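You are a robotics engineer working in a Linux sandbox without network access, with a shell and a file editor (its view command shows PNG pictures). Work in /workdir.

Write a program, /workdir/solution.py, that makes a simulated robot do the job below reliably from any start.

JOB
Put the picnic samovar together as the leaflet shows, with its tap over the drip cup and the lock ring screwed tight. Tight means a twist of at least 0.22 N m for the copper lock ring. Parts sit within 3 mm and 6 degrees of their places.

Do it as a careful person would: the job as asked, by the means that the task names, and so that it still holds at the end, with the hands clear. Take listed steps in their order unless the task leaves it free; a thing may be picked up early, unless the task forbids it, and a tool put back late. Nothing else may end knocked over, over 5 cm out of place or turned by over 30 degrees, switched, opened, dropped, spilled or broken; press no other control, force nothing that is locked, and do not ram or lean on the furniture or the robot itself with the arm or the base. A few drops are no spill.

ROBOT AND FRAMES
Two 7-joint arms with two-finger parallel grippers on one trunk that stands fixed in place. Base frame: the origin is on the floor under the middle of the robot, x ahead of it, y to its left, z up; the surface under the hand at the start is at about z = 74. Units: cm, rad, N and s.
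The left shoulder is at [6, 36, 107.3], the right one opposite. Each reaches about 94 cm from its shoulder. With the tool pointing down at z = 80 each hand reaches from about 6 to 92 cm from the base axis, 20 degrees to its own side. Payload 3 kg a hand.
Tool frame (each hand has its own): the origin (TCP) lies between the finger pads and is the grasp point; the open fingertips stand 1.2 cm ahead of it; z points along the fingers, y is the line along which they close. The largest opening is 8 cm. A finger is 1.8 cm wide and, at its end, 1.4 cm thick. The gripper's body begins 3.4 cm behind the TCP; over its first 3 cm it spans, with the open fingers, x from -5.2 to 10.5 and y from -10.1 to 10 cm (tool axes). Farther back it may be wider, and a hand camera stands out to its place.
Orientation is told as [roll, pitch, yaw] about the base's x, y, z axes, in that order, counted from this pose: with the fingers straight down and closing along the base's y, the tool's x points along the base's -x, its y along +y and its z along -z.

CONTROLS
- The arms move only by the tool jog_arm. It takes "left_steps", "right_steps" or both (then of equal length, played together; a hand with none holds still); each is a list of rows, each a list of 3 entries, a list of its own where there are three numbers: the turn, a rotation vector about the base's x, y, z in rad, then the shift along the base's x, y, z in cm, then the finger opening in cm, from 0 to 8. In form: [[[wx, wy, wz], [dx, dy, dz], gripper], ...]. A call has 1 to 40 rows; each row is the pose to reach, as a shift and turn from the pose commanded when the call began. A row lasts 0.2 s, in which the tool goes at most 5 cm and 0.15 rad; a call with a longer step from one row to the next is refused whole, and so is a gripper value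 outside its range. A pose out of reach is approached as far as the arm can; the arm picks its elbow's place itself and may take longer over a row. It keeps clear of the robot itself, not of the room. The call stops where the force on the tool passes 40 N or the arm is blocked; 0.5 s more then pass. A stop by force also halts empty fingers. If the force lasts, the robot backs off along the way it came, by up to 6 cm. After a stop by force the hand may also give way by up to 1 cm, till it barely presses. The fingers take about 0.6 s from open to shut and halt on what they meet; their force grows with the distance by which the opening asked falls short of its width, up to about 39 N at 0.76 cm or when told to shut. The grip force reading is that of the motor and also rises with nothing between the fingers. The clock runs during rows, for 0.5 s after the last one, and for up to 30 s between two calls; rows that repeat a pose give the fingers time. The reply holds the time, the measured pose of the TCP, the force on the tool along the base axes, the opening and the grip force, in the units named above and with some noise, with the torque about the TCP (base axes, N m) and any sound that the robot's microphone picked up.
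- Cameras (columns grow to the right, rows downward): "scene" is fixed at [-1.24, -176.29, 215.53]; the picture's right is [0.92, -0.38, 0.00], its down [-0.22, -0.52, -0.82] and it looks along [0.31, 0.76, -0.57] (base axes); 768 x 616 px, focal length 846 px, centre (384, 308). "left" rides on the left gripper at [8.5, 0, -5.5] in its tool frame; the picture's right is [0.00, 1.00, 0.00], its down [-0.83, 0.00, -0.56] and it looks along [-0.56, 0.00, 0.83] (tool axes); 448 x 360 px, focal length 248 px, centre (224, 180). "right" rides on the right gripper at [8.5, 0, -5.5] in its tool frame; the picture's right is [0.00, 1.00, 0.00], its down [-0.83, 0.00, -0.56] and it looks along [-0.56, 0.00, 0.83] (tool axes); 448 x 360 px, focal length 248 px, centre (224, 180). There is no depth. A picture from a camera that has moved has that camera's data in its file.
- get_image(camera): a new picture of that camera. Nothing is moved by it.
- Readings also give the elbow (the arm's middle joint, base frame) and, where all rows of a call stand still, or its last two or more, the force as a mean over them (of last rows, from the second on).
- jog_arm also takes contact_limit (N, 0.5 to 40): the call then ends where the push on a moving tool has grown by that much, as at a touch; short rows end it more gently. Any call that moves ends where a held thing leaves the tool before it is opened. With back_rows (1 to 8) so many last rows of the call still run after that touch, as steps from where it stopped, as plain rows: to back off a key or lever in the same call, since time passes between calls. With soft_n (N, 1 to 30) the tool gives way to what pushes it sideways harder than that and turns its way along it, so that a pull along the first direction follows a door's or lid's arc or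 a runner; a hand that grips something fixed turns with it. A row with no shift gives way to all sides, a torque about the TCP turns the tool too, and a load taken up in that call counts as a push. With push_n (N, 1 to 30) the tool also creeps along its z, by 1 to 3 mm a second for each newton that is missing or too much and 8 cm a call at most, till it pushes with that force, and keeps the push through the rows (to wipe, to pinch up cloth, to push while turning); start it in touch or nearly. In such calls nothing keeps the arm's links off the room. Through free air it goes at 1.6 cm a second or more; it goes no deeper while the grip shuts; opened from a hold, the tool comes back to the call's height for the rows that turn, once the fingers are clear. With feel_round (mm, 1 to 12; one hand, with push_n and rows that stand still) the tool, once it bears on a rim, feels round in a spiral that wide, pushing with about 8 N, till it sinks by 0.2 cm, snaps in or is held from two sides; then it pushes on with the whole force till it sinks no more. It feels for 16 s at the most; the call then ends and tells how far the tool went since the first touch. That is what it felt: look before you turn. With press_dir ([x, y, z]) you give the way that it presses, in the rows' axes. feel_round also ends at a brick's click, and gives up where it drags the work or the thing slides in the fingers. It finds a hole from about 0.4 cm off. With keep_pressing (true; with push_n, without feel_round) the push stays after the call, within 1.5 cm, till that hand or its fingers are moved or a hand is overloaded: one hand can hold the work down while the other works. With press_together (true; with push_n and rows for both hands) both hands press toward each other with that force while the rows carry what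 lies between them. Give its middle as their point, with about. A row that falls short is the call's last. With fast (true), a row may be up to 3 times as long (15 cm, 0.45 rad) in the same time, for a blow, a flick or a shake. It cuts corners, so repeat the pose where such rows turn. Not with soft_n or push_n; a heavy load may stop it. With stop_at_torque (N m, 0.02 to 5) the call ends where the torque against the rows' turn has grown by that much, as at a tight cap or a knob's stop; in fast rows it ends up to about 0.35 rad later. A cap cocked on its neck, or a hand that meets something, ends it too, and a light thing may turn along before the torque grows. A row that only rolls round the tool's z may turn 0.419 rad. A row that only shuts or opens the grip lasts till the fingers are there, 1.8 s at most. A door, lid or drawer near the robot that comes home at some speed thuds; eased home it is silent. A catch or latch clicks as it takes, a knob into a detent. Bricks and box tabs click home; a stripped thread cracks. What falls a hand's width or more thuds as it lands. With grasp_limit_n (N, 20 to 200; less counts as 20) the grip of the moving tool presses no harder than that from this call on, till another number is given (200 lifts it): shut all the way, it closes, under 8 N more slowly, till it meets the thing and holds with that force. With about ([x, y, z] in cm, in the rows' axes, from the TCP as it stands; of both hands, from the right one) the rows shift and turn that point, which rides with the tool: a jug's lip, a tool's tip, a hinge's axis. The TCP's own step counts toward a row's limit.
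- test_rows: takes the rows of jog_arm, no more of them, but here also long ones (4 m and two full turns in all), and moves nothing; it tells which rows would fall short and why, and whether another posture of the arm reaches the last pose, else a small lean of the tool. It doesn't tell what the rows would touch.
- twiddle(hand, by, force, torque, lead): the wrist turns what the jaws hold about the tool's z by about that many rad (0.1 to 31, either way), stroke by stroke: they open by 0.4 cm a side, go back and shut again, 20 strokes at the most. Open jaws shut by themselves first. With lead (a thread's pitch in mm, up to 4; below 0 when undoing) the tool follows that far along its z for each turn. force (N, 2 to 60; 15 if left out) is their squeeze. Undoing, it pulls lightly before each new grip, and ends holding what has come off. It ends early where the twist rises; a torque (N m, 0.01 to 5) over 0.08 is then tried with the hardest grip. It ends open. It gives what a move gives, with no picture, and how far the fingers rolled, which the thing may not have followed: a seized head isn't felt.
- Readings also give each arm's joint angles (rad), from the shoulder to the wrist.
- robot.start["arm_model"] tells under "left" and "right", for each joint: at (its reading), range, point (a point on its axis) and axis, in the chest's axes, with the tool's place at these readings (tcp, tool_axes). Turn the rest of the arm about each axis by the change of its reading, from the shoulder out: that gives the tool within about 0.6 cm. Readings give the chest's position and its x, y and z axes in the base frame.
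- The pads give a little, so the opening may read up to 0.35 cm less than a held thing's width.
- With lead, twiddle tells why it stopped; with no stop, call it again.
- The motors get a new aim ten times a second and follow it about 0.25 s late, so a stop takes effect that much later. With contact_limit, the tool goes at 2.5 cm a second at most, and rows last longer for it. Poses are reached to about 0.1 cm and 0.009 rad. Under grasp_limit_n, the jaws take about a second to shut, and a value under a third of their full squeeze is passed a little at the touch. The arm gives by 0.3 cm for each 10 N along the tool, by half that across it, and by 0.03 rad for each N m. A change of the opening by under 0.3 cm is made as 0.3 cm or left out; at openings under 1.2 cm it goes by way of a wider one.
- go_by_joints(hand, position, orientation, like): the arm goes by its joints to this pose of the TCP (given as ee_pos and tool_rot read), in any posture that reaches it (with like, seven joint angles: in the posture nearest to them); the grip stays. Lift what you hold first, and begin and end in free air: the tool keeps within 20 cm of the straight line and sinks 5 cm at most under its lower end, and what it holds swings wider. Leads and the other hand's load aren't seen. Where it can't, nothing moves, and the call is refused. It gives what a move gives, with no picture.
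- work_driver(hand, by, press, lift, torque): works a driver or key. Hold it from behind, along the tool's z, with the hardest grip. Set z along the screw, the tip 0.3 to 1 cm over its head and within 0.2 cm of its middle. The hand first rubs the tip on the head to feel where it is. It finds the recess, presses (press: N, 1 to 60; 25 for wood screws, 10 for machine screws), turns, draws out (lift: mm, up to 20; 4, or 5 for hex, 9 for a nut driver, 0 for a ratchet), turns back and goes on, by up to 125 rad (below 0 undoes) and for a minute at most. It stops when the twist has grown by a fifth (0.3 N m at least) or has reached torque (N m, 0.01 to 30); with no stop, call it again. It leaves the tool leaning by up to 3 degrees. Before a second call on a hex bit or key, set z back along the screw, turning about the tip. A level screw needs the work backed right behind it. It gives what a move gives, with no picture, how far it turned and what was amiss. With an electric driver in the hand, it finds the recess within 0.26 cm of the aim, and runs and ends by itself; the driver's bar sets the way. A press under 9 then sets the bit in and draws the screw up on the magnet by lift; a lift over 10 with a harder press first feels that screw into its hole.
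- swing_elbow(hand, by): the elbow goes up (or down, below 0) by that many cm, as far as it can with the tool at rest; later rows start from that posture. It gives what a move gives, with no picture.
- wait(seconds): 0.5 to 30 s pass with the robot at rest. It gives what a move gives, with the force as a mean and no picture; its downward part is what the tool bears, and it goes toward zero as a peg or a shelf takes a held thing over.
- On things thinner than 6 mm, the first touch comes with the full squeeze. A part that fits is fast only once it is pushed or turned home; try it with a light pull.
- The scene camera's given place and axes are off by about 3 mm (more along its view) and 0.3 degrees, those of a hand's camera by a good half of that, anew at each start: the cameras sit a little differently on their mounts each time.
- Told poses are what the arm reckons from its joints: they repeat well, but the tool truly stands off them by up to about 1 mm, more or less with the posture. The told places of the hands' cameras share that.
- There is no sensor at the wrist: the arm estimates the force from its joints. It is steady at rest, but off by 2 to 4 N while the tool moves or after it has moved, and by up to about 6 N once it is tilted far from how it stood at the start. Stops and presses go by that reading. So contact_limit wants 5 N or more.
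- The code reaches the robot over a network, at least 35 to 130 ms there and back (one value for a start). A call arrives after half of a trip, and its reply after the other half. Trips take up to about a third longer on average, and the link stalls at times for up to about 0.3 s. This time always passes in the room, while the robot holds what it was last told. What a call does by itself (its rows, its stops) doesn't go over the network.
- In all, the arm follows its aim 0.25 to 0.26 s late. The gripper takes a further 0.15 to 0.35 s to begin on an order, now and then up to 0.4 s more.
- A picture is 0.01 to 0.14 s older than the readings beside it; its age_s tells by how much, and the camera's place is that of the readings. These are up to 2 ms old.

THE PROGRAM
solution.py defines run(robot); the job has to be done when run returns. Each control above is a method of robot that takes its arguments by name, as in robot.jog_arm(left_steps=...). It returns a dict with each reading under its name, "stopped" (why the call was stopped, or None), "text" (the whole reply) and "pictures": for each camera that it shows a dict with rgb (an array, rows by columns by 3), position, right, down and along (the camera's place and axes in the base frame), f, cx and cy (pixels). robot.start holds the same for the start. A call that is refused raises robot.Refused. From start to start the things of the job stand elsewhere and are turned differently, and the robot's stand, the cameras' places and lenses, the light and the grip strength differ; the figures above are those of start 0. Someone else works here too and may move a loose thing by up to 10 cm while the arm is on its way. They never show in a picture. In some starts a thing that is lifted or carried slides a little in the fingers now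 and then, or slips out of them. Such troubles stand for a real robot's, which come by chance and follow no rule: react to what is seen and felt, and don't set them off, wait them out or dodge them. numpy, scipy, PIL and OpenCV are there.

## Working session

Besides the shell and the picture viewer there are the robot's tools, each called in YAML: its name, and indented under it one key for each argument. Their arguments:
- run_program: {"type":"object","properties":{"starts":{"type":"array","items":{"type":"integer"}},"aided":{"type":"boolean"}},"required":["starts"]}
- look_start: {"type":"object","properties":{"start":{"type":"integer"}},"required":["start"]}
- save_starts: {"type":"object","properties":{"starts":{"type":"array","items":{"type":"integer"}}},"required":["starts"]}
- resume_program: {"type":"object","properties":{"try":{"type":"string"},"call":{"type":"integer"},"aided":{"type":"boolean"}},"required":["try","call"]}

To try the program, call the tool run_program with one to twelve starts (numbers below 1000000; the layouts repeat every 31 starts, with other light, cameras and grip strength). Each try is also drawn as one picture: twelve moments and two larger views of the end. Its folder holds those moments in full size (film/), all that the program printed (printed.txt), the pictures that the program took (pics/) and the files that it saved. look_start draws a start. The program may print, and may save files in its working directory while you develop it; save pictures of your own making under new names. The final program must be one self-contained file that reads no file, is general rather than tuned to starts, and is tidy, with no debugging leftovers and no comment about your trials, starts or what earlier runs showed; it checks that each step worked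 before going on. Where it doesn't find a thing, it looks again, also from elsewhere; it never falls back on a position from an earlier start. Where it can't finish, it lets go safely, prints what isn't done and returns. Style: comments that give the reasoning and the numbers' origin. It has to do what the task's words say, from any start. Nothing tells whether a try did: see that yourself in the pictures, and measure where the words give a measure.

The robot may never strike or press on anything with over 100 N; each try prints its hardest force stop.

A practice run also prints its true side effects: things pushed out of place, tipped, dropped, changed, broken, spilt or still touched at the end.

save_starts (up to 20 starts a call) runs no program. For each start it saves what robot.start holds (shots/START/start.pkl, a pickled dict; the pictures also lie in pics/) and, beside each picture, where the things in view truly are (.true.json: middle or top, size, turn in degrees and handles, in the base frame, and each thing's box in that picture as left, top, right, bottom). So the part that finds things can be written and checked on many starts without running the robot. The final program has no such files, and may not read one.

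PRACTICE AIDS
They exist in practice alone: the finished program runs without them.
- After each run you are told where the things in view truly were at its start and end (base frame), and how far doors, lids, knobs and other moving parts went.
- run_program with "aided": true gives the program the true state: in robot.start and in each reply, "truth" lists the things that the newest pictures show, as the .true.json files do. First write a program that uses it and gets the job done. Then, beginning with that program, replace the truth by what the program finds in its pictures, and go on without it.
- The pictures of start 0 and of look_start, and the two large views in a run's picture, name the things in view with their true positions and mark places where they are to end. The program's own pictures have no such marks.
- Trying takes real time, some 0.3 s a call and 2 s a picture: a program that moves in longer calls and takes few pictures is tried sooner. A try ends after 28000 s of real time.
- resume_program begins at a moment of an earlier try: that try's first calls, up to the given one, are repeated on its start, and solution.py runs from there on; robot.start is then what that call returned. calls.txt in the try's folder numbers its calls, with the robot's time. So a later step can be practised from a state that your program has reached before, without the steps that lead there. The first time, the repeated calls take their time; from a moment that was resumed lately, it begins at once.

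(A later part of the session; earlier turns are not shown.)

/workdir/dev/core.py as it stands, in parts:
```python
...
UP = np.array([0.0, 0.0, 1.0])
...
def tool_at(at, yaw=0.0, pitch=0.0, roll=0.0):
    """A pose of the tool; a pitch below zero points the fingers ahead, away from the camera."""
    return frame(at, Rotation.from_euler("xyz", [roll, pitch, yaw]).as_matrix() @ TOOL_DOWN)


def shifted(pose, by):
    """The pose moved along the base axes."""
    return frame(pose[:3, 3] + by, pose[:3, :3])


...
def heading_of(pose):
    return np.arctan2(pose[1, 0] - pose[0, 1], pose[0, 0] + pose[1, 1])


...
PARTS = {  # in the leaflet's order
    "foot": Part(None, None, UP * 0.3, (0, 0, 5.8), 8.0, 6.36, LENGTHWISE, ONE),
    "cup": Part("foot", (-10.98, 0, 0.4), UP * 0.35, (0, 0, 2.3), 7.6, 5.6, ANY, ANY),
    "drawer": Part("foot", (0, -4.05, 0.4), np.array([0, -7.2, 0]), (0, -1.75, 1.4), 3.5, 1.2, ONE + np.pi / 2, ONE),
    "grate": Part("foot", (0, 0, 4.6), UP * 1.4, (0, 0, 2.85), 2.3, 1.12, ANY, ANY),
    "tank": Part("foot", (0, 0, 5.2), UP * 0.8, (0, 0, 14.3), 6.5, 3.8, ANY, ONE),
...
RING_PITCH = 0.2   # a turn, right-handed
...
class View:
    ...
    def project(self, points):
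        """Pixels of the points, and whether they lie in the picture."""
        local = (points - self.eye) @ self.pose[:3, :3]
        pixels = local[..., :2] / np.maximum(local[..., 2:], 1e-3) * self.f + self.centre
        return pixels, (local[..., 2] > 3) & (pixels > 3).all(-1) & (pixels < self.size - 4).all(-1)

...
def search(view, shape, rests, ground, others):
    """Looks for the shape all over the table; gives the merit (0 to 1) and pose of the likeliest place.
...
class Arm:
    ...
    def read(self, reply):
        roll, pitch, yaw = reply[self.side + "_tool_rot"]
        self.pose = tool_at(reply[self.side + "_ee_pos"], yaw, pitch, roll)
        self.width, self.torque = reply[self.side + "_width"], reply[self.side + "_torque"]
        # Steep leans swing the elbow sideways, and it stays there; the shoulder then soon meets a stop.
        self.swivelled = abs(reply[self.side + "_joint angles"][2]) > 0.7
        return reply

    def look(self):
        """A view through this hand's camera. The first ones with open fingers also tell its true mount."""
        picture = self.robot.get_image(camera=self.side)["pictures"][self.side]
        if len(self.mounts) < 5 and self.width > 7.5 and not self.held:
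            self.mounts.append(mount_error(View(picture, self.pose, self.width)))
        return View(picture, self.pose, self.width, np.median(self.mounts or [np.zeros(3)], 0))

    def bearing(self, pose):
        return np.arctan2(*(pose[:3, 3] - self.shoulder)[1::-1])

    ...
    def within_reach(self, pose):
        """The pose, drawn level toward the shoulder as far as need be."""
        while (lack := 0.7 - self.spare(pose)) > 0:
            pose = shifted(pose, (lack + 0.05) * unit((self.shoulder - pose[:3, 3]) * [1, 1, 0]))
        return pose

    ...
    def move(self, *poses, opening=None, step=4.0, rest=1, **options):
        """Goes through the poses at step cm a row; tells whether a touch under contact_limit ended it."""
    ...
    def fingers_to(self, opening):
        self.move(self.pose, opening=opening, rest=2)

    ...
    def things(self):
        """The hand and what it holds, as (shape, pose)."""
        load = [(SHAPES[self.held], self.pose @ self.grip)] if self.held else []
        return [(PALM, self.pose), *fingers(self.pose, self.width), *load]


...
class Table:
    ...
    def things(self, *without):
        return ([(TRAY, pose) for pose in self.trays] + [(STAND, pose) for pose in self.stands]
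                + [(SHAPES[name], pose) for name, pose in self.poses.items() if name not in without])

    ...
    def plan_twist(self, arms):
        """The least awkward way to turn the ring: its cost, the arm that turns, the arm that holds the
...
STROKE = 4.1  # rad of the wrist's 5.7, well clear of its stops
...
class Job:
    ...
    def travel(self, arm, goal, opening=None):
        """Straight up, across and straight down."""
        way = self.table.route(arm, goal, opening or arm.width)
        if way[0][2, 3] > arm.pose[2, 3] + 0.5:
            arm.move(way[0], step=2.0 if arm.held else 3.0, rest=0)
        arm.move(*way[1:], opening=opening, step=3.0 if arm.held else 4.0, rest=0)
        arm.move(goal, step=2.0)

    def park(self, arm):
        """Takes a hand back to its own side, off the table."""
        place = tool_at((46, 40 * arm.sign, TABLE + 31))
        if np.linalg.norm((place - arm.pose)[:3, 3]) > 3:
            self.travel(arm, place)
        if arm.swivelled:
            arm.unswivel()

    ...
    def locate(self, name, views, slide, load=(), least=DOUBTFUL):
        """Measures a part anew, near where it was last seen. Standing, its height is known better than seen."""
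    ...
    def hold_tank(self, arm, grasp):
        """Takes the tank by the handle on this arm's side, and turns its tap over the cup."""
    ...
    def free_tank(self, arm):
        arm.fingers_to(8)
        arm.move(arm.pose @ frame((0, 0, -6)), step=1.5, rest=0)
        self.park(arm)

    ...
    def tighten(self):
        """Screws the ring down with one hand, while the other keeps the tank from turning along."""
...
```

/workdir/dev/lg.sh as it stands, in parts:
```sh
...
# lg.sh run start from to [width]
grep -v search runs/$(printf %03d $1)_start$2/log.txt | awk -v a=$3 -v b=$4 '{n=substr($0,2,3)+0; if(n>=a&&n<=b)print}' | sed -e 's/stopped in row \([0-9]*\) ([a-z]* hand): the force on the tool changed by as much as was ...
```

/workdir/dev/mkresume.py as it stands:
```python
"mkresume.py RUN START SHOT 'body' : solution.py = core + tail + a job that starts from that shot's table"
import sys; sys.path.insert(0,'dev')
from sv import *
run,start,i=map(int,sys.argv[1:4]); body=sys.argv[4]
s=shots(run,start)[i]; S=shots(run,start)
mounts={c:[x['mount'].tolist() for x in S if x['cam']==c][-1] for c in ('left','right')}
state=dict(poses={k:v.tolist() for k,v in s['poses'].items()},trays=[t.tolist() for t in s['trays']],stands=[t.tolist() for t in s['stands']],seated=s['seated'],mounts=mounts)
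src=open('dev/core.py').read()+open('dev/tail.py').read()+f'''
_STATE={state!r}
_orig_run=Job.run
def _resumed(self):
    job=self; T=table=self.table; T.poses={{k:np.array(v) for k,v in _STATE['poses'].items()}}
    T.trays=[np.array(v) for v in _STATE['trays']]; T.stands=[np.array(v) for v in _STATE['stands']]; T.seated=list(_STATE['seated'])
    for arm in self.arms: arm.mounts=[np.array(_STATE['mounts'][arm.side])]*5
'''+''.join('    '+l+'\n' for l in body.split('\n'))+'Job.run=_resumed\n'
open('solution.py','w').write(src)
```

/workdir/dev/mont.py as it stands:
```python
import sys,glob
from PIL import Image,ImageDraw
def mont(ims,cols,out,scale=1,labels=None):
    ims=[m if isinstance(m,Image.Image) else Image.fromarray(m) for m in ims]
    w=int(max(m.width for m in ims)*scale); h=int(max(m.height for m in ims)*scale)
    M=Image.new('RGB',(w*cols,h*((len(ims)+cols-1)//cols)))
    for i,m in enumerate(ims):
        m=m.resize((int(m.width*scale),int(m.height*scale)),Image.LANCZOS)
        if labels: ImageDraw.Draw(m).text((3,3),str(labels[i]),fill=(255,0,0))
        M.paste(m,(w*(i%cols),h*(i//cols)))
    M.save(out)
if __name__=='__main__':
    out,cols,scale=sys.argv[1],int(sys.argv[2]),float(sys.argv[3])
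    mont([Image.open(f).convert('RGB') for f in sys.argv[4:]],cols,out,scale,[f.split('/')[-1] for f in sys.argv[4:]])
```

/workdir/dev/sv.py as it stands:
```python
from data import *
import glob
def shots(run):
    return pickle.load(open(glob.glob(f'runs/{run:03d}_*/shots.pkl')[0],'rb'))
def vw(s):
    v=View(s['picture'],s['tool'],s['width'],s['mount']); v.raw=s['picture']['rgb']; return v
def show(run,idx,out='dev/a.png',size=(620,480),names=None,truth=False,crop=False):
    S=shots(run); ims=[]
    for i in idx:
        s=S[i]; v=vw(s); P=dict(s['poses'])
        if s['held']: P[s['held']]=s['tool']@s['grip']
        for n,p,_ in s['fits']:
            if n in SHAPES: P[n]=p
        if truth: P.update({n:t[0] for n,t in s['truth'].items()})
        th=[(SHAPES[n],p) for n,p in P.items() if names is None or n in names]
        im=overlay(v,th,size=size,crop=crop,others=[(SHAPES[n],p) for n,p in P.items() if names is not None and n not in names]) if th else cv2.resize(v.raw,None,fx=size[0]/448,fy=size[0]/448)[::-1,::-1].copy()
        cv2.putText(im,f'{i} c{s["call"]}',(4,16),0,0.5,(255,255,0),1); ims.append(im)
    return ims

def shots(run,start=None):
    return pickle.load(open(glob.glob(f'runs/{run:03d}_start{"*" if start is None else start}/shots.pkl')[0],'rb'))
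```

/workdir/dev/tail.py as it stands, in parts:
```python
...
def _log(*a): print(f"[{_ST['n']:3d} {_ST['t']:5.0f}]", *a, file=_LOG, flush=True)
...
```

```bash
cd /workdir; grep "jog_\|TWIST" runs/033_start16/log.txt | sed 's/stopped in row/STOP/; s/(left hand): the torque grew by the amount asked; the commanded pose is now the measured one//' | cut -c1-230
```

```text
[  1   524]   jog_ l 12  [45.89, 39.96, 104.93] [0.0, -0.002, 0.0] F [1.0, -2.2, 1.1] w 7.5 0.1   key=-13[65.9  6.6 81.8]t0 tank=-13[74.2   4.65 79.2 ]t0
[  2   525]   jog_ l 2  [46.09, 39.99, 105.05] [0.0, -0.002, 0.0] F [0.7, -0.7, 1.7] w 7.5 0.0   key=-13[65.9  6.6 81.8]t0 tank=-13[74.2   4.65 79.2 ]t0
[  3   529]   jog_ r 15  [71.34, -8.1, 92.43] [-0.005, -1.102, 1.358] F [-1.3, -0.8, -3.1] w 8.0 0.0   key=-13[65.9  6.6 81.8]t0 tank=-13[74.2   4.65 79.2 ]t0
[  4   530]   jog_ r 2  [71.21, -8.15, 91.55] [-0.004, -1.101, 1.354] F [-0.5, -1.5, 0.0] w 8.0 0.1   key=-13[65.9  6.6 81.8]t0 tank=-13[74.2   4.65 79.2 ]t0
[  6   531]   jog_ r 3  [72.02, -5.34, 90.19] [0.01, -1.092, 1.344] F [0.1, -1.7, -1.5] w 8.0 0.1   key=-13[65.9  6.6 81.8]t0 tank=-13[74.2   4.65 79.2 ]t0
[  7   533]   jog_ r 7 {'contact_limit': 8} [72.64, -2.85, 88.79] [-0.005, -1.1, 1.358] F [1.0, -0.1, -4.0] w 8.0 0.1   key=-13[65.9  6.6 81.8]t0 tank=-13[74.2   4.65 79.2 ]t0
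[  8   535]   jog_ r 3  [72.64, -2.87, 88.77] [-0.007, -1.105, 1.361] F [1.2, -0.8, -3.5] w 5.65 19.7   key=-12[65.9  6.4 81.8]t0 tank=-12[74.21  4.7  79.2 ]t0
[  9   536]   jog_ r 4  [72.79, -2.81, 88.86] [-0.007, -1.098, 1.382] F [0.7, -4.1, -3.0] w 5.65 19.1   key=-11[65.9  6.3 81.8]t1 tank=-11[74.22  4.75 79.1 ]t1
[ 10   539]   jog_ l 12  [74.37, 4.83, 100.46] [0.002, 0.005, 0.902] F [0.9, 0.8, 0.6] w 7.5 0.1   key=-11[65.8  6.3 81.8]t0 tank=-11[74.22  4.75 79.2 ]t0
[ 11   540]   jog_ l 2  [74.36, 4.82, 100.49] [-0.004, -0.002, 0.89] F [1.4, -0.6, -0.1] w 7.5 0.0   key=-11[65.8  6.3 81.8]t0 tank=-11[74.22  4.75 79.1 ]t0
[ 13   542]   jog_ l 4  [74.17, 4.74, 96.43] [-0.002, 0.0, 0.899] F [0.2, -1.1, 1.0] w 7.5 0.0   key=-11[65.8  6.3 81.8]t0 tank=-11[74.22  4.75 79.2 ]t0
[ 14   543]   jog_ l 5 {'contact_limit': 8} [74.25, 4.73, 94.43] [-0.002, -0.002, 0.899] F [0.9, 0.3, 1.4] w 7.5 0.0   key=-11[65.8  6.3 81.8]t0 tank=-11[74.22  4.75 79.2 ]t0
[ 15   546]   jog_ l 3 {'grasp_limit_n': 20} [74.25, 4.75, 94.43] [0.005, -0.004, 0.901] F [0.0, 1.3, 0.6] w 5.51 19.0   key=-11[65.9  6.3 81.8]t0 tank=-11[74.22  4.75 79.2 ]t0
[ 16   552]   jog_ l 32 {'stop_at_torque': 0.5} [74.23, 4.74, 94.32] [0.003, 0.005, 3.077] F [-1.1, -0.4, 1.2] w 5.5 19.6   key=-11[65.9  6.3 81.8]t0 tank=-11[74.22  4.75 79.2 ]t0
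[ 17   554]   jog_ l 3  [74.26, 4.74, 94.33] [-0.005, 0.002, 3.077] F [0.3, -1.0, 1.5] w 6.5 0.0   key=-11[65.9  6.3 81.8]t0 tank=-11[74.22  4.75 79.2 ]t0
[ 18   561]   jog_ l 32  [74.22, 4.78, 94.33] [0.002, 0.0, 0.894] F [0.3, -0.7, 0.4] w 6.5 0.0   key=-11[65.9  6.3 81.8]t0 tank=-11[74.22  4.75 79.2 ]t0
[ 19   563]   jog_ l 3 {'grasp_limit_n': 20} [74.23, 4.78, 94.35] [0.003, 0.0, 0.892] F [0.7, -0.8, 0.6] w 5.56 19.1   key=-11[65.9  6.3 81.8]t0 tank=-11[74.22  4.75 79.2 ]t0
[ 20   570]   jog_ l 32 {'stop_at_torque': 0.5} [74.21, 4.71, 94.2] [0.005, 0.0, 3.08] F [-1.0, 0.1, 1.9] w 5.56 19.5   key=-11[65.9  6.3 81.8]t0 tank=-11[74.22  4.75 79.2 ]t0
[ 21   571]   jog_ l 3  [74.22, 4.71, 94.2] [0.003, 0.0, 3.08] F [1.2, -1.2, 2.3] w 6.56 0.0   key=-11[65.9  6.3 81.8]t0 tank=-11[74.22  4.75 79.2 ]t0
[ 22   578]   jog_ l 32  [74.24, 4.74, 94.18] [-0.007, 0.002, 0.9] F [1.1, -0.3, 1.2] w 6.56 0.1   key=-11[65.9  6.3 81.8]t0 tank=-11[74.22  4.75 79.2 ]t0
[ 23   580]   jog_ l 3 {'grasp_limit_n': 20} [74.23, 4.76, 94.17] [-0.007, 0.002, 0.9] F [0.6, -0.1, 1.3] w 5.58 19.5   key=-11[65.9  6.3 81.8]t0 tank=-11[74.22  4.75 79.2 ]t0
[ 24   587]   jog_ l 32 {'stop_at_torque': 0.5} [74.18, 4.75, 94.04] [0.004, 0.001, 3.081] F [0.2, -0.1, 1.0] w 5.58 19.7   key=-11[65.8  6.3 81.8]t0 tank=-11[74.12  4.75 79.2 ]t0
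[ 25   589]   jog_ l 3  [74.18, 4.75, 94.03] [0.002, 0.001, 3.081] F [0.5, -0.5, 1.0] w 6.48 0.2   key=-11[65.8  6.3 81.8]t0 tank=-11[74.12  4.75 79.2 ]t0
[ 26   596]   jog_ l 32  [74.22, 4.76, 94.04] [0.005, -0.004, 0.893] F [1.0, -1.1, 0.6] w 6.48 0.1   key=-11[65.8  6.3 81.8]t0 tank=-11[74.22  4.75 79.2 ]t0
[ 27   598]   jog_ l 3 {'grasp_limit_n': 20} [74.2, 4.79, 94.05] [0.001, -0.002, 0.894] F [2.4, -2.2, 0.7] w 5.55 19.6   key=-11[65.8  6.3 81.8]t0 tank=-11[74.12  4.75 79.2 ]t0
[ 28   604]   jog_ l 32 {'stop_at_torque': 0.5} [74.19, 4.75, 93.92] [0.004, 0.005, 3.082] F [-1.1, -0.3, 1.2] w 5.55 20.0   key=-11[65.8  6.3 81.8]t0 tank=-11[74.22  4.75 79.2 ]t0
[ 29   606]   jog_ l 3  [74.19, 4.74, 93.91] [0.004, 0.003, 3.082] F [-0.4, -0.7, 0.9] w 6.55 0.0   key=-11[65.8  6.3 81.8]t0 tank=-11[74.22  4.75 79.2 ]t0
[ 30   613]   jog_ l 32  [74.3, 4.71, 93.98] [-0.004, -0.003, 0.897] F [0.7, 0.1, 0.3] w 6.55 0.1   key=-11[65.8  6.3 81.8]t0 tank=-11[74.22  4.75 79.2 ]t0
[ 31   615]   jog_ l 3 {'grasp_limit_n': 20} [74.26, 4.75, 93.98] [-0.002, -0.002, 0.895] F [-0.3, 1.3, 0.8] w 5.47 18.9   key=-11[65.9  6.3 81.8]t0 tank=-11[74.22  4.75 79.2 ]t0
[ 32   623]   jog_ l 40 {'stop_at_torque': 0.25} [74.25, 4.72, 93.91] [-0.002, -0.004, -0.649] F [0.4, 0.2, 4.4] w 5.46 18.9   key=-11[65.9  6.3 81.8]t0 tank=-11[74.22  4.75 79.2 ]t0
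[ 33   630]   jog_ l 40 {'stop_at_torque': 0.25} [74.21, 4.74, 93.87] [0.002, 0.0, -1.721] F [1.8, -1.2, 1.7] w 5.4 16.7 STOP 29   key=-11[65.9  6.3 81.8]t0 tank=-11[74.22  4.75 79.2 ]t0
[ 34   633]   jog_ l 10  [74.26, 4.74, 93.87] [0.0, 0.002, -1.756] F [2.1, -1.5, 0.7] w 5.4 17.5   key=-12[65.9  6.5 81.8]t0 tank=-12[74.21  4.7  79.2 ]t0
[ 35   634]   jog_ l 3  [74.26, 4.74, 93.87] [0.0, 0.002, -1.773] F [1.0, -1.3, 1.2] w 6.5 0.1   key=-12[65.9  6.4 81.8]t0 tank=-12[74.21  4.7  79.2 ]t0
[ 35   634] TWIST 0.57
[ 36   636]   jog_ l 3 {'grasp_limit_n': 200} [74.26, 4.73, 93.86] [0.0, 0.002, -1.773] F [1.0, -1.4, 1.2] w 7.5 0.0   key=-12[65.9  6.4 81.8]t0 tank=-12[74.21  4.7  79.2 ]t0
[ 37   638]   jog_ l 6  [74.22, 4.77, 99.88] [0.0, 0.002, -1.773] F [1.0, -0.4, 1.2] w 7.5 0.1   key=-12[65.9  6.4 81.8]t0 tank=-12[74.21  4.7  79.2 ]t0
[ 38   639]   jog_ r 3  [72.74, -2.79, 88.82] [-0.007, -1.098, 1.38] F [-0.7, -1.9, -3.5] w 8.0 0.1   key=-12[65.9  6.4 81.8]t0 tank=-12[74.21  4.7  79.2 ]t0
[ 39   640]   jog_ r 4  [71.67, -8.04, 91.51] [-0.007, -1.098, 1.38] F [-0.4, -0.5, -3.2] w 8.0 0.1   key=-12[65.9  6.4 81.8]t0 tank=-12[74.21  4.7  79.2 ]t0
[ 40   641]   jog_ r 1  [71.67, -8.03, 92.42] [-0.005, -1.098, 1.38] F [0.2, -2.4, -1.5] w 8.0 0.1   key=-12[65.9  6.4 81.8]t0 tank=-12[74.21  4.7  79.2 ]t0
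[ 41   645]   jog_ r 15  [45.98, -40.05, 105.04] [-0.002, 0.0, -0.005] F [-0.5, 2.1, -3.3] w 8.0 0.1   key=-12[65.9  6.4 81.8]t0 tank=-12[74.21  4.7  79.2 ]t0
[ 42   646]   jog_ r 2  [46.08, -39.94, 105.02] [-0.002, 0.002, 0.005] F [-0.9, -0.1, -2.4] w 8.0 0.1   key=-12[65.9  6.4 81.8]t0 tank=-12[74.21  4.7  79.2 ]t0
[ 44   650]   jog_ l 14  [61.62, 7.36, 100.98] [0.0, -0.005, -0.202] F [1.5, -0.5, 1.0] w 8.0 0.0   key=-12[65.9  6.4 81.8]t0 tank=-12[74.21  4.7  79.2 ]t0
[ 45   650]   jog_ l 2  [61.58, 7.43, 101.03] [0.006, 0.002, -0.215] F [1.1, -0.4, 0.2] w 8.0 0.0   key=-12[65.9  6.4 81.8]t0 tank=-12[74.21  4.7  79.2 ]t0
```

```bash
cd /workdir; for k in 14 34 39; do echo == $k; grep -n "MISHAP\|FORCED\|STUDIED key\|PLAN key\|ASIDE" runs/030_start$k/log.txt | cut -c1-210 | head -12; done; grep -B8 -A3 "FORCED DROP key" runs/030_start14/log.txt | cut -c1-200; ls runs/030_start14/film
```

```text
== 14
82:[ 23    63] MISHAP in shift the foot slipped out of the fingers
326:[147   278] PLAN key cost 4.8 left grasp [ 0.08 -0.44 -0.2 ] w2.46 put [-0.13 -0.44 -0.2 ] goal [64.77 -2.54 81.8 ] h167.7 t0.0
345:[158   294] FORCED DROP key 14 z 86.7
346:[158   294] MISHAP in put the key slipped out of the fingers
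529:[246   472] STUDIED key NOT FOUND 203s TRUE (array([71.2,  2.5, 73.5]), 83, 246)
530:[246   472] MISHAP in survey the key is nowhere to be seen
709:[330   643] STUDIED key NOT FOUND 173s TRUE (array([71.2,  2.5, 73.5]), 83, 330)
710:[330   643] MISHAP in survey the key is nowhere to be seen
889:[414   812] STUDIED key NOT FOUND 157s TRUE (array([71.2,  2.5, 73.5]), 83, 414)
890:[414   812] MISHAP in survey the key is nowhere to be seen
1068:[497   982] STUDIED key NOT FOUND 154s TRUE (array([71.2,  2.5, 73.5]), 83, 497)
1069:[497   982] MISHAP in survey the key is nowhere to be seen
== 34
272:[120   208] PLAN key cost 4.7 left grasp [-0.06 -0.44  0.2 ] w2.46 put [-0.29 -0.44  0.2 ] goal [67.79  2.62 81.8 ] h-11.9 t0.0
291:[131   224] FORCED DROP key 19 z 84.8
292:[131   224] MISHAP in put the key slipped out of the fingers
467:[219   395] STUDIED key NOT FOUND 176s TRUE (array([65.9,  2.7, 74.7]), 68, 219)
468:[219   395] MISHAP in survey the key is nowhere to be seen
642:[306   570] STUDIED key NOT FOUND 163s TRUE (array([65.9,  2.7, 74.7]), 68, 306)
643:[306   570] MISHAP in survey the key is nowhere to be seen
817:[393   737] STUDIED key NOT FOUND 159s TRUE (array([65.9,  2.7, 74.7]), 68, 393)
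818:[393   737] MISHAP in survey the key is nowhere to be seen
991:[479   908] STUDIED key NOT FOUND 153s TRUE (array([65.9,  2.7, 74.7]), 68, 479)
992:[479   908] MISHAP in survey the key is nowhere to be seen
1166:[566  1078] STUDIED key NOT FOUND 142s TRUE (array([65.9,  2.7, 74.7]), 68, 566)
== 39
121:[ 48   112] FORCED DROP cup 13 z 80.4
122:[ 48   112] MISHAP in put the cup slipped out of the fingers
228:[104   204] STUDIED key [63.41 30.91 74.65] h175.7 t8.7 27s TRUE (array([63.1, 31.1, 74.4]), 9, 104)
552:[319   395] PLAN key cost 3.5 left grasp [-0.17 -0.39  0.11] w2.46 put [-0.14 -0.26  0.19] goal [64.22  4.89 81.8 ] h179.0 t0.0
571:[330   422] FORCED DROP key 5 z 76.7
572:[330   422] MISHAP in put the key slipped out of the fingers
654:[377   490] STUDIED key [63.24 28.   75.44] h-22.1 t96.1 28s TRUE (array([60.8, 28.5, 74. ]), 99, 377)
655:[377   490] PLAN key none
656:[377   490] PLAN key none
657:[377   490] PLAN key none
658:[377   490] PLAN key none
659:[377   490] PLAN key none
[154   288]     fit key [39] s0.1 sup 0.75 sh 0.84 n66 [64.39 10.32 74.58] h-179.9 t0.0 d[ 0.   -0.02 -0.02] ERR [-0.01 -0.08 -0.02] h-179.9 tt0
[154   288]     watch key:0.76/0.8 foot:0.66/0.6
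[155   290]   jog_ l 3  [64.42, 10.32, 78.64] [-0.199, -0.445, 0.089] F [-1.2, -0.2, 0.2] w 2.42 40.9  
[156   291]   jog_ l 3  [64.41, 10.31, 80.14] [-0.199, -0.445, 0.089] F [-1.2, 0.4, -1.5] w 2.42 41.6  
[156   291] WAY_OUT [0. 0. 0.]
[156   291] PUT left 
[157   292]   jog_ l 1  [64.39, 10.31, 81.05] [-0.199, -0.445, 0.089] F [-0.8, 1.0, 0.0] w 2.42 41.2  
[158   294]   jog_ l 7  [64.73, 0.28, 90.72] [-0.197, -0.443, -0.082] F [-0.7, 1.0, 0.1] w 3.94 0.2  ['heard: thud']
[158   294] FORCED DROP key 14 z 86.7
[158   294] MISHAP in put the key slipped out of the fingers
[158   294] FREE_HANDS
[159   297]   jog_ l 8  [64.7, 0.28, 102.75] [-0.197, -0.443, -0.082] F [-0.4, 1.4, -0.6] w 3.94 0.2  
00_0s.png
01_53s.png
02_118s.png
03_148s.png
04_208s.png
05_259s.png
06_361s.png
07_464s.png
08_651s.png
09_804s.png
10_1056s.png
11_1166s.png
```

View /workdir/runs/030_start14/film.png

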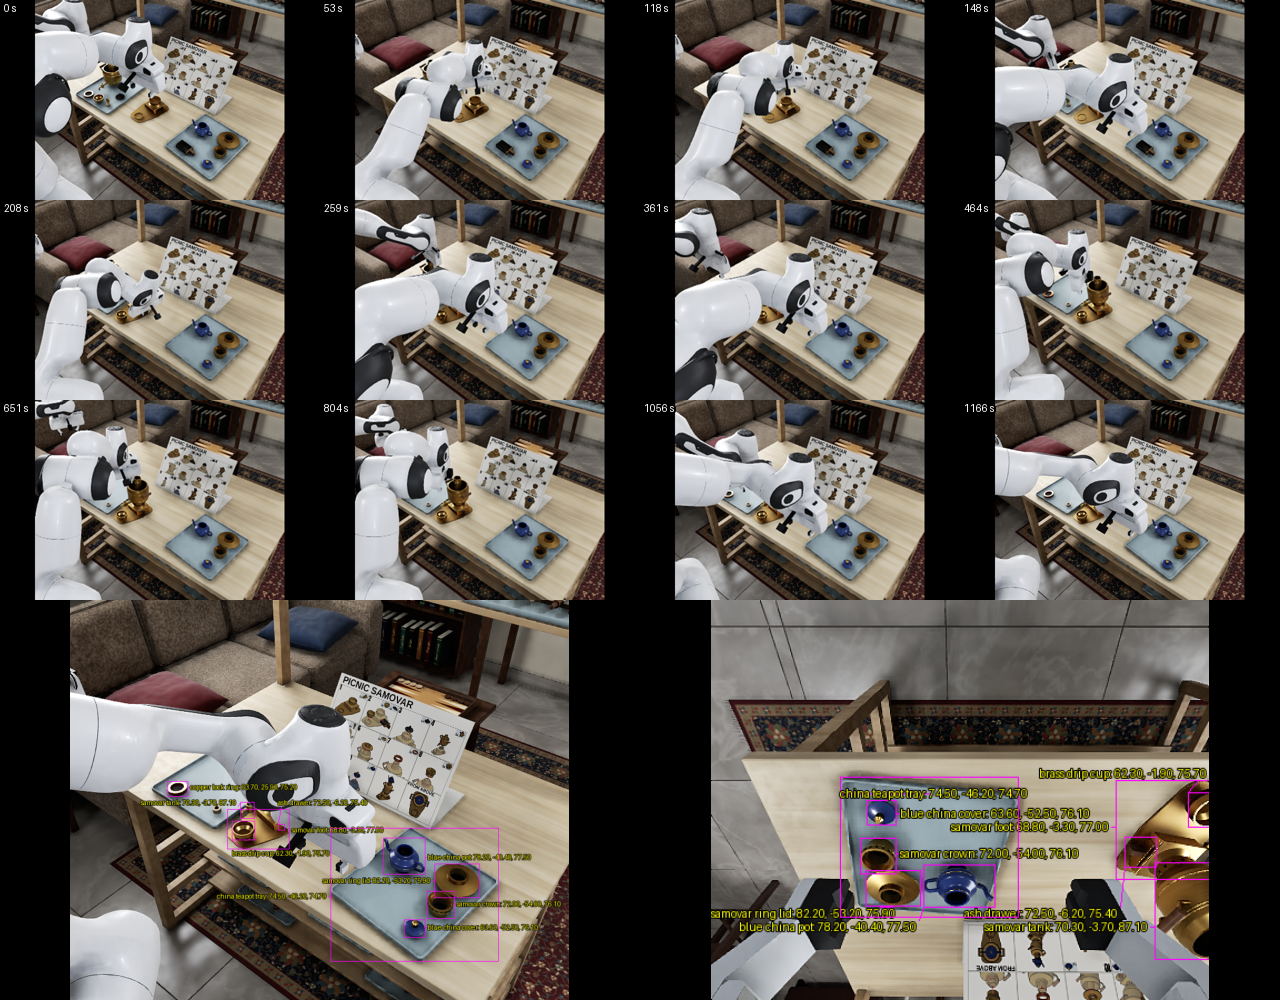

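```bash
cd /workdir; cat > dev/t.py <<'EOF'
from sv import *
from mont import mont
ims=[]
for k in (14,34,39):
    S=shots(30,k); key=[s['truth']['key'] for s in S if 'key' in s['truth']][-1]; p=key[0][:3,3]+UP*1
    call=[int(l[1:4]) for l in open(f'runs/030_start{k}/log.txt') if 'FORCED DROP key' in l][0]
    c=[]
    for i,s in enumerate(S):
        if s['call']>call and s['call']<call+90:
            v=vw(s); px,ok=v.project(p[None])
            if ok[0] and 30<px[0,0]<418 and 30<px[0,1]<330: c.append((np.linalg.norm(v.eye-p),i,px[0]))
    for d,i,px in sorted(c,key=lambda e:e[0])[:4]:
        raw=S[i]['picture']['rgb']; h=int(7*248/d); im=cv2.getRectSubPix(raw,(2*h,2*h),tuple(map(float,px)))
        im=cv2.resize(im,(320,320),interpolation=cv2.INTER_CUBIC)[::-1,::-1].copy(); cv2.putText(im,f'{k} {i} d{d:.0f}',(4,16),0,0.5,(255,255,0),1); ims.append(im)
mont(ims,4,'dev/a.png')
EOF
python dev/t.py
```

```text
(no output)
```

View /workdir/dev/a.png

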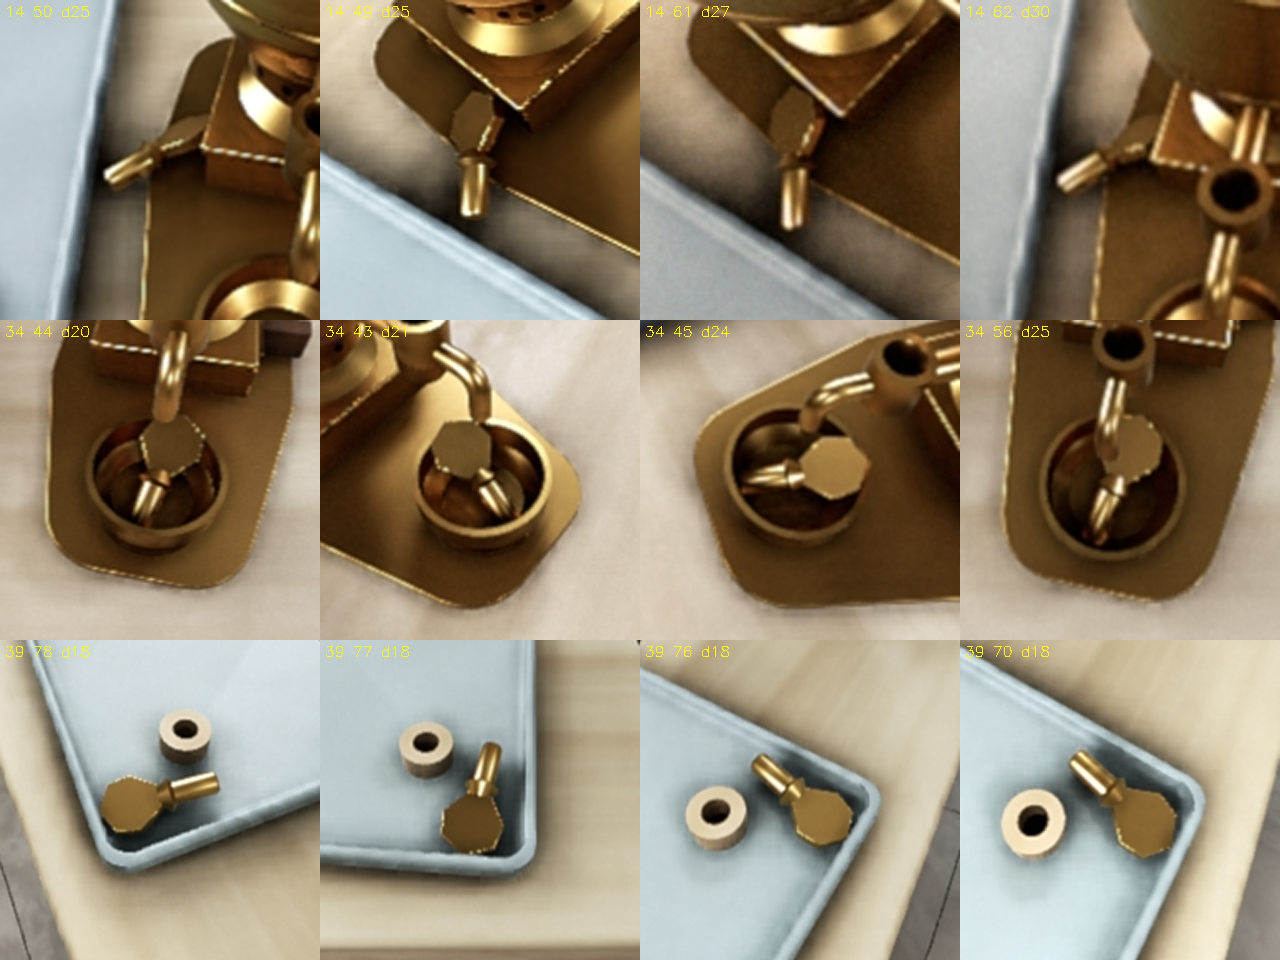

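```bash
cd /workdir; python - <<'EOF'
import glob,re,collections
slips=collections.Counter(); carries=collections.Counter(); runs=0
for f in sorted(glob.glob('runs/0*/log.txt')):
    L=open(f).read().split('\n')
    if not any('SURVEY' in l for l in L[:5]): continue
    runs+=1; last=None
    for i,l in enumerate(L):
        m=re.search(r'GRASP (\w+)',l)
        if m: carries[m.group(1)]+=1
        m=re.search(r'MISHAP in \w+ the (\w+) (slipped|has shifted)',l)
        if m and not any('FORCED' in x for x in L[i-3:i]) and last!=l[:11]:
            slips[m.group(1),m.group(2)]+=1; last=l[:11]
print(runs,dict(carries)); print(dict(slips))
EOF
```

```text
60 {'foot': 54, 'cup': 69, 'drawer': 65, 'grate': 67, 'tank': 61, 'key': 96, 'lid': 59, 'ring': 42, 'crown': 38, 'pot': 40, 'cover': 37}
{('ring', 'slipped'): 2, ('grate', 'slipped'): 4, ('foot', 'slipped'): 9, ('lid', 'slipped'): 3, ('cup', 'slipped'): 1, ('drawer', 'slipped'): 1, ('tank', 'slipped'): 3, ('cover', 'slipped'): 1, ('crown', 'slipped'): 1, ('tank', 'has shifted'): 1, ('pot', 'slipped'): 2, ('key', 'slipped'): 1}
```

```bash
cd /workdir; cat > dev/body.py <<'EOF'
_SPY[:]=['key','tank','ring']
for rep in range(5):
    job.tighten()
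    if rep==4: break
    cost,arm,holder,handle=T.plan_twist(job.arms); job.park(arm); job.hold_tank(holder,handle); _log("UNSCREW")
    lead=RING_PITCH/(2*np.pi); first=arm.bearing(T.poses["ring"])+arm.sign*np.mean(arm.TWIST)+STROKE/2
    tool=lambda angle,height=0.0: tool_at(T.poses["ring"][:3,3]+PARTS["ring"].hold+UP*height,first-angle)
    job.travel(arm,arm.within_reach(tool(STROKE,6)),opening=7.5); job.locate("ring",[arm.look()],0.1,holder.things()); arm.move(tool(STROKE),step=1.5)
    for k in range(3):
        arm.move(arm.pose,opening=0,rest=2,grasp_limit_n=20)
        arm.move(*[tool(a,lead*(STROKE-a)) for a in np.linspace(STROKE,0,5)[1:]],step=4.5); T.poses["ring"]=shifted(T.poses["ring"],UP*lead*STROKE)
        arm.fingers_to(7.5)
        if k<2: arm.move(*[tool(a) for a in np.linspace(0,STROKE,5)[1:]],step=4.5)
    arm.move(arm.pose,grasp_limit_n=200); arm.move(shifted(arm.pose,UP*6)); job.free_tank(holder); _log("UNSCREWED")
EOF
python dev/mkresume.py 30 16 81 "$(cat dev/body.py)"
```

```text
(no output)
```

resume_program:
  try: "030_start16"
  call: 317
  aided: true

```text
start 16: the program ran to its end; ended at 1484 s after 360 calls; force stops 0; side effects: none; picture: runs/034_start16/film.png
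truly, at the start (base frame, cm): samovar foot middle [80.3, -3.3, 77.0], turned -103.0 degrees; ash drawer middle [66.8, -22.9, 75.6], turned -93.0 degrees; samovar tank middle [77.9, 38.0, 82.5], turned -85.0 degrees; iron grate middle [74.9, 25.2, 76.0], turned -85.0 degrees; samovar ring lid middle [84.7, -34.5, 75.9], turned -93.0 degrees; tap key middle [66.0, 24.4, 77.2], turned -85.0 degrees; brass drip cup middle [64.9, 31.3, 75.9], turned -85.0 degrees; samovar crown middle [74.6, -35.9, 76.1], turned -93.0 degrees; blue china cover middle [66.1, -34.9, 76.1], turned -93.0 degrees; blue china pot middle [79.9, -22.0, 77.5], turned -93.0 degrees; copper lock ring middle [63.8, 39.8, 75.2], turned -85.0 degrees; china teapot tray middle [76.5, -28.0, 74.7], turned -93.0 degrees; samovar tank tray middle [75.2, 33.8, 74.9], turned -85.0 degrees
truly, at the end (base frame, cm): samovar foot middle [70.1, 5.6, 77.0], turned -102.0 degrees; ash drawer middle [73.8, 2.6, 75.4], turned -102.0 degrees; samovar tank middle [71.6, 5.2, 87.1], turned -102.0 degrees; samovar ring lid middle [74.5, 4.7, 91.2], turned -30.0 degrees; tap key middle [66.1, 6.5, 84.4], turned -104.0 degrees; brass drip cup middle [63.7, 6.9, 75.7], turned -82.0 degrees; samovar crown middle [74.6, -35.9, 76.1], turned -93.0 degrees; blue china cover middle [66.1, -34.9, 76.1], turned -93.0 degrees; blue china pot middle [79.8, -22.0, 77.5], turned -94.0 degrees; copper lock ring middle [74.4, 4.6, 93.1], turned -117.0 degrees; samovar tank tray middle [75.2, 33.8, 74.9], turned -85.0 degrees; china teapot tray middle [76.5, -28.0, 74.7], turned -93.0 degrees
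calls 360 time 1483.7 pictures 28
```

```bash
cd /workdir; cat > dev/spy.py <<'EOF'
import sys,re
for f in sys.argv[1:]:
    last=None; print(f)
    for l in open(f):
        if re.search('TWIST|UNSCREW|MISHAP|TIGHTEN',l): print('  ',l.strip()[:100])
        m=re.search(r'key=(-?\d+).*tank=(-?\d+)\[.*?\]t(\d+)',l)
        if m:
            d=(int(m[1])-int(m[2])+90)%180-90
            if last is not None and abs(d-last)>=2 or int(m[3])>1: print('  >>',last,'->',d,re.sub(r'\(left hand.*?measured one|\(right hand.*?measured one','',l.strip())[:260])
            last=d
EOF
python dev/spy.py runs/034_start16/log.txt
```

```text
runs/034_start16/log.txt
   [  0     0] TIGHTEN
   [ 35   638] TWIST 0.62
   [ 55   671] UNSCREW
   [ 77   736] UNSCREWED
   [ 77   736] TIGHTEN
   [110   846] TWIST 0.52
   [130   875] UNSCREW
   [152   941] UNSCREWED
   [152   941] TIGHTEN
   [180  1032] TWIST 0.62
   [200  1066] UNSCREW
   [222  1133] UNSCREWED
   [222  1133] TIGHTEN
  >> 1 -> -1 [231  1148]   jog_ r 3  [73.12, -2.91, 88.88] [-0.012, -1.103, 1.414] F [-0.1, -2.4, -3.9] w 5.65 19.4   key=-10[65.9  5.9 81.8]t1 tank=-9[74.33  4.65 79.2 ]t0 ring=-57[74.3  4.6 92.9]t0
   [251  1221] TWIST 0.18
   [257  1235] TWIST 0.47
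   [277  1266] UNSCREW
   [299  1335] UNSCREWED
   [299  1335] TIGHTEN
   [327  1425] TWIST 0.21
   [333  1440] TWIST -0.2
   [337  1448] TWIST 0.32
   [341  1455] TWIST 0.25
   [345  1462] TWIST 0.06
   [349  1469] TWIST 0.57
```

```bash
cd /workdir; cat > dev/t.py <<'EOF'
from sv import *
for k in (16,35,43,49):
    S=shots(30,k); last=None; out=[]
    for i,s in enumerate(S):
        t=s['truth']
        if 'key' in s['seated'] and 'key' in t:
            out.append(f"{i}c{s['call']}:{np.degrees(heading_of(t['key'][0])):.0f}")
    print(k,*out[:26])
    print([l.strip()[:30] for l in open(f'runs/030_start{k}/log.txt') if 'TIGHTEN' in l or 'INSPECT' in l or 'TWIST' in l][-12:])
EOF
python dev/t.py
```

```text
16 53c216:-13 54c222:-13 55c225:-13 56c230:-13 57c235:-13 58c238:-13 59c241:-13 60c244:-13 61c246:-13 62c248:-13 63c255:-13 64c257:-13 65c262:-13 66c268:-13 67c270:-13 68c272:-13 69c279:-13 70c283:-13 71c288:-13 72c291:-13 73c294:-13 74c297:-13 75c300:-13 76c302:-13 77c304:-13 78c310:-13
['[117   203] INSPECT tank left', '[204   338] INSPECT key left', '[261   436] INSPECT lid right', '[316   521] INSPECT ring left', '[317   521] TIGHTEN', '[352   635] TWIST 0.44', '[363   654] INSPECT key', '[385   682] INSPECT key', '[407   718] INSPECT key', '[429   751] INSPECT key', '[450   785] INSPECT key', '[474   826] INSPECT key']
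35 69c287:-8 70c289:-8 71c291:-8 72c297:-8 73c299:-8 74c304:-8 75c310:-8 76c312:-8 77c314:-8 78c320:-8 79c322:-8 80c327:-8 81c332:-8 82c339:-11 83c370:-43 84c373:-43 85c378:-43 86c381:-43 87c386:-43 88c389:-43 89c394:-43 90c399:-43 91c403:-43 92c408:-43 93c411:-43 94c416:-43
['[303   473] INSPECT lid right', '[326   506] INSPECT ring left', '[327   506] TIGHTEN', '[362   626] TWIST 0.52', '[373   643] INSPECT key', '[394   674] INSPECT key', '[416   709] INSPECT key', '[439   747] INSPECT key', '[464   790] INSPECT key', '[535   918] INSPECT crown righ', '[567   976] INSPECT pot right', '[589  1008] INSPECT cover righ']
43 47c184:-12 48c186:-12 49c188:-12 50c194:-12 51c196:-12 52c201:-12 53c207:-12 54c209:-12 55c211:-12 56c217:-12 57c219:-12 58c224:-12 59c229:-12 60c236:0 61c275:-1 62c278:-1 63c281:-1 64c284:-1 65c290:-1 66c292:-1 67c303:-11 68c306:-11 69c311:-11 70c313:-11 71c315:-11 72c320:-11
['[150   275] INSPECT tank left', '[172   304] INSPECT key left', '[200   351] INSPECT lid right', '[223   387] INSPECT ring left', '[224   387] TIGHTEN', '[259   510] TWIST 0.2', '[263   518] TWIST 0.29', '[267   525] TWIST 0.57', '[278   544] INSPECT key', '[326   629] INSPECT crown righ', '[345   655] INSPECT pot right', '[458   810] INSPECT cover righ']
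49 50c199:-6 51c201:-6 52c203:-6 53c209:-6 54c211:-6 55c216:-6 56c222:-6 57c224:-6 58c226:-6 59c232:-6 60c234:-6 61c239:-6 62c242:-6 63c249:-7 64c279:-17 65c282:-17 66c288:-17 67c291:-17 68c298:-17 69c300:-17 70c310:-5 71c313:-5 72c317:-5 73c319:-5 74c321:-5 75c326:-5
['[ 75   148] INSPECT drawer rig', '[146   266] INSPECT grate left', '[165   293] INSPECT tank left', '[187   322] INSPECT key left', '[215   371] INSPECT lid right', '[238   407] INSPECT ring left', '[239   407] TIGHTEN', '[272   521] TWIST 0.63', '[282   536] INSPECT key', '[332   620] INSPECT crown righ', '[395   737] INSPECT pot right', '[417   769] INSPECT cover righ']
```

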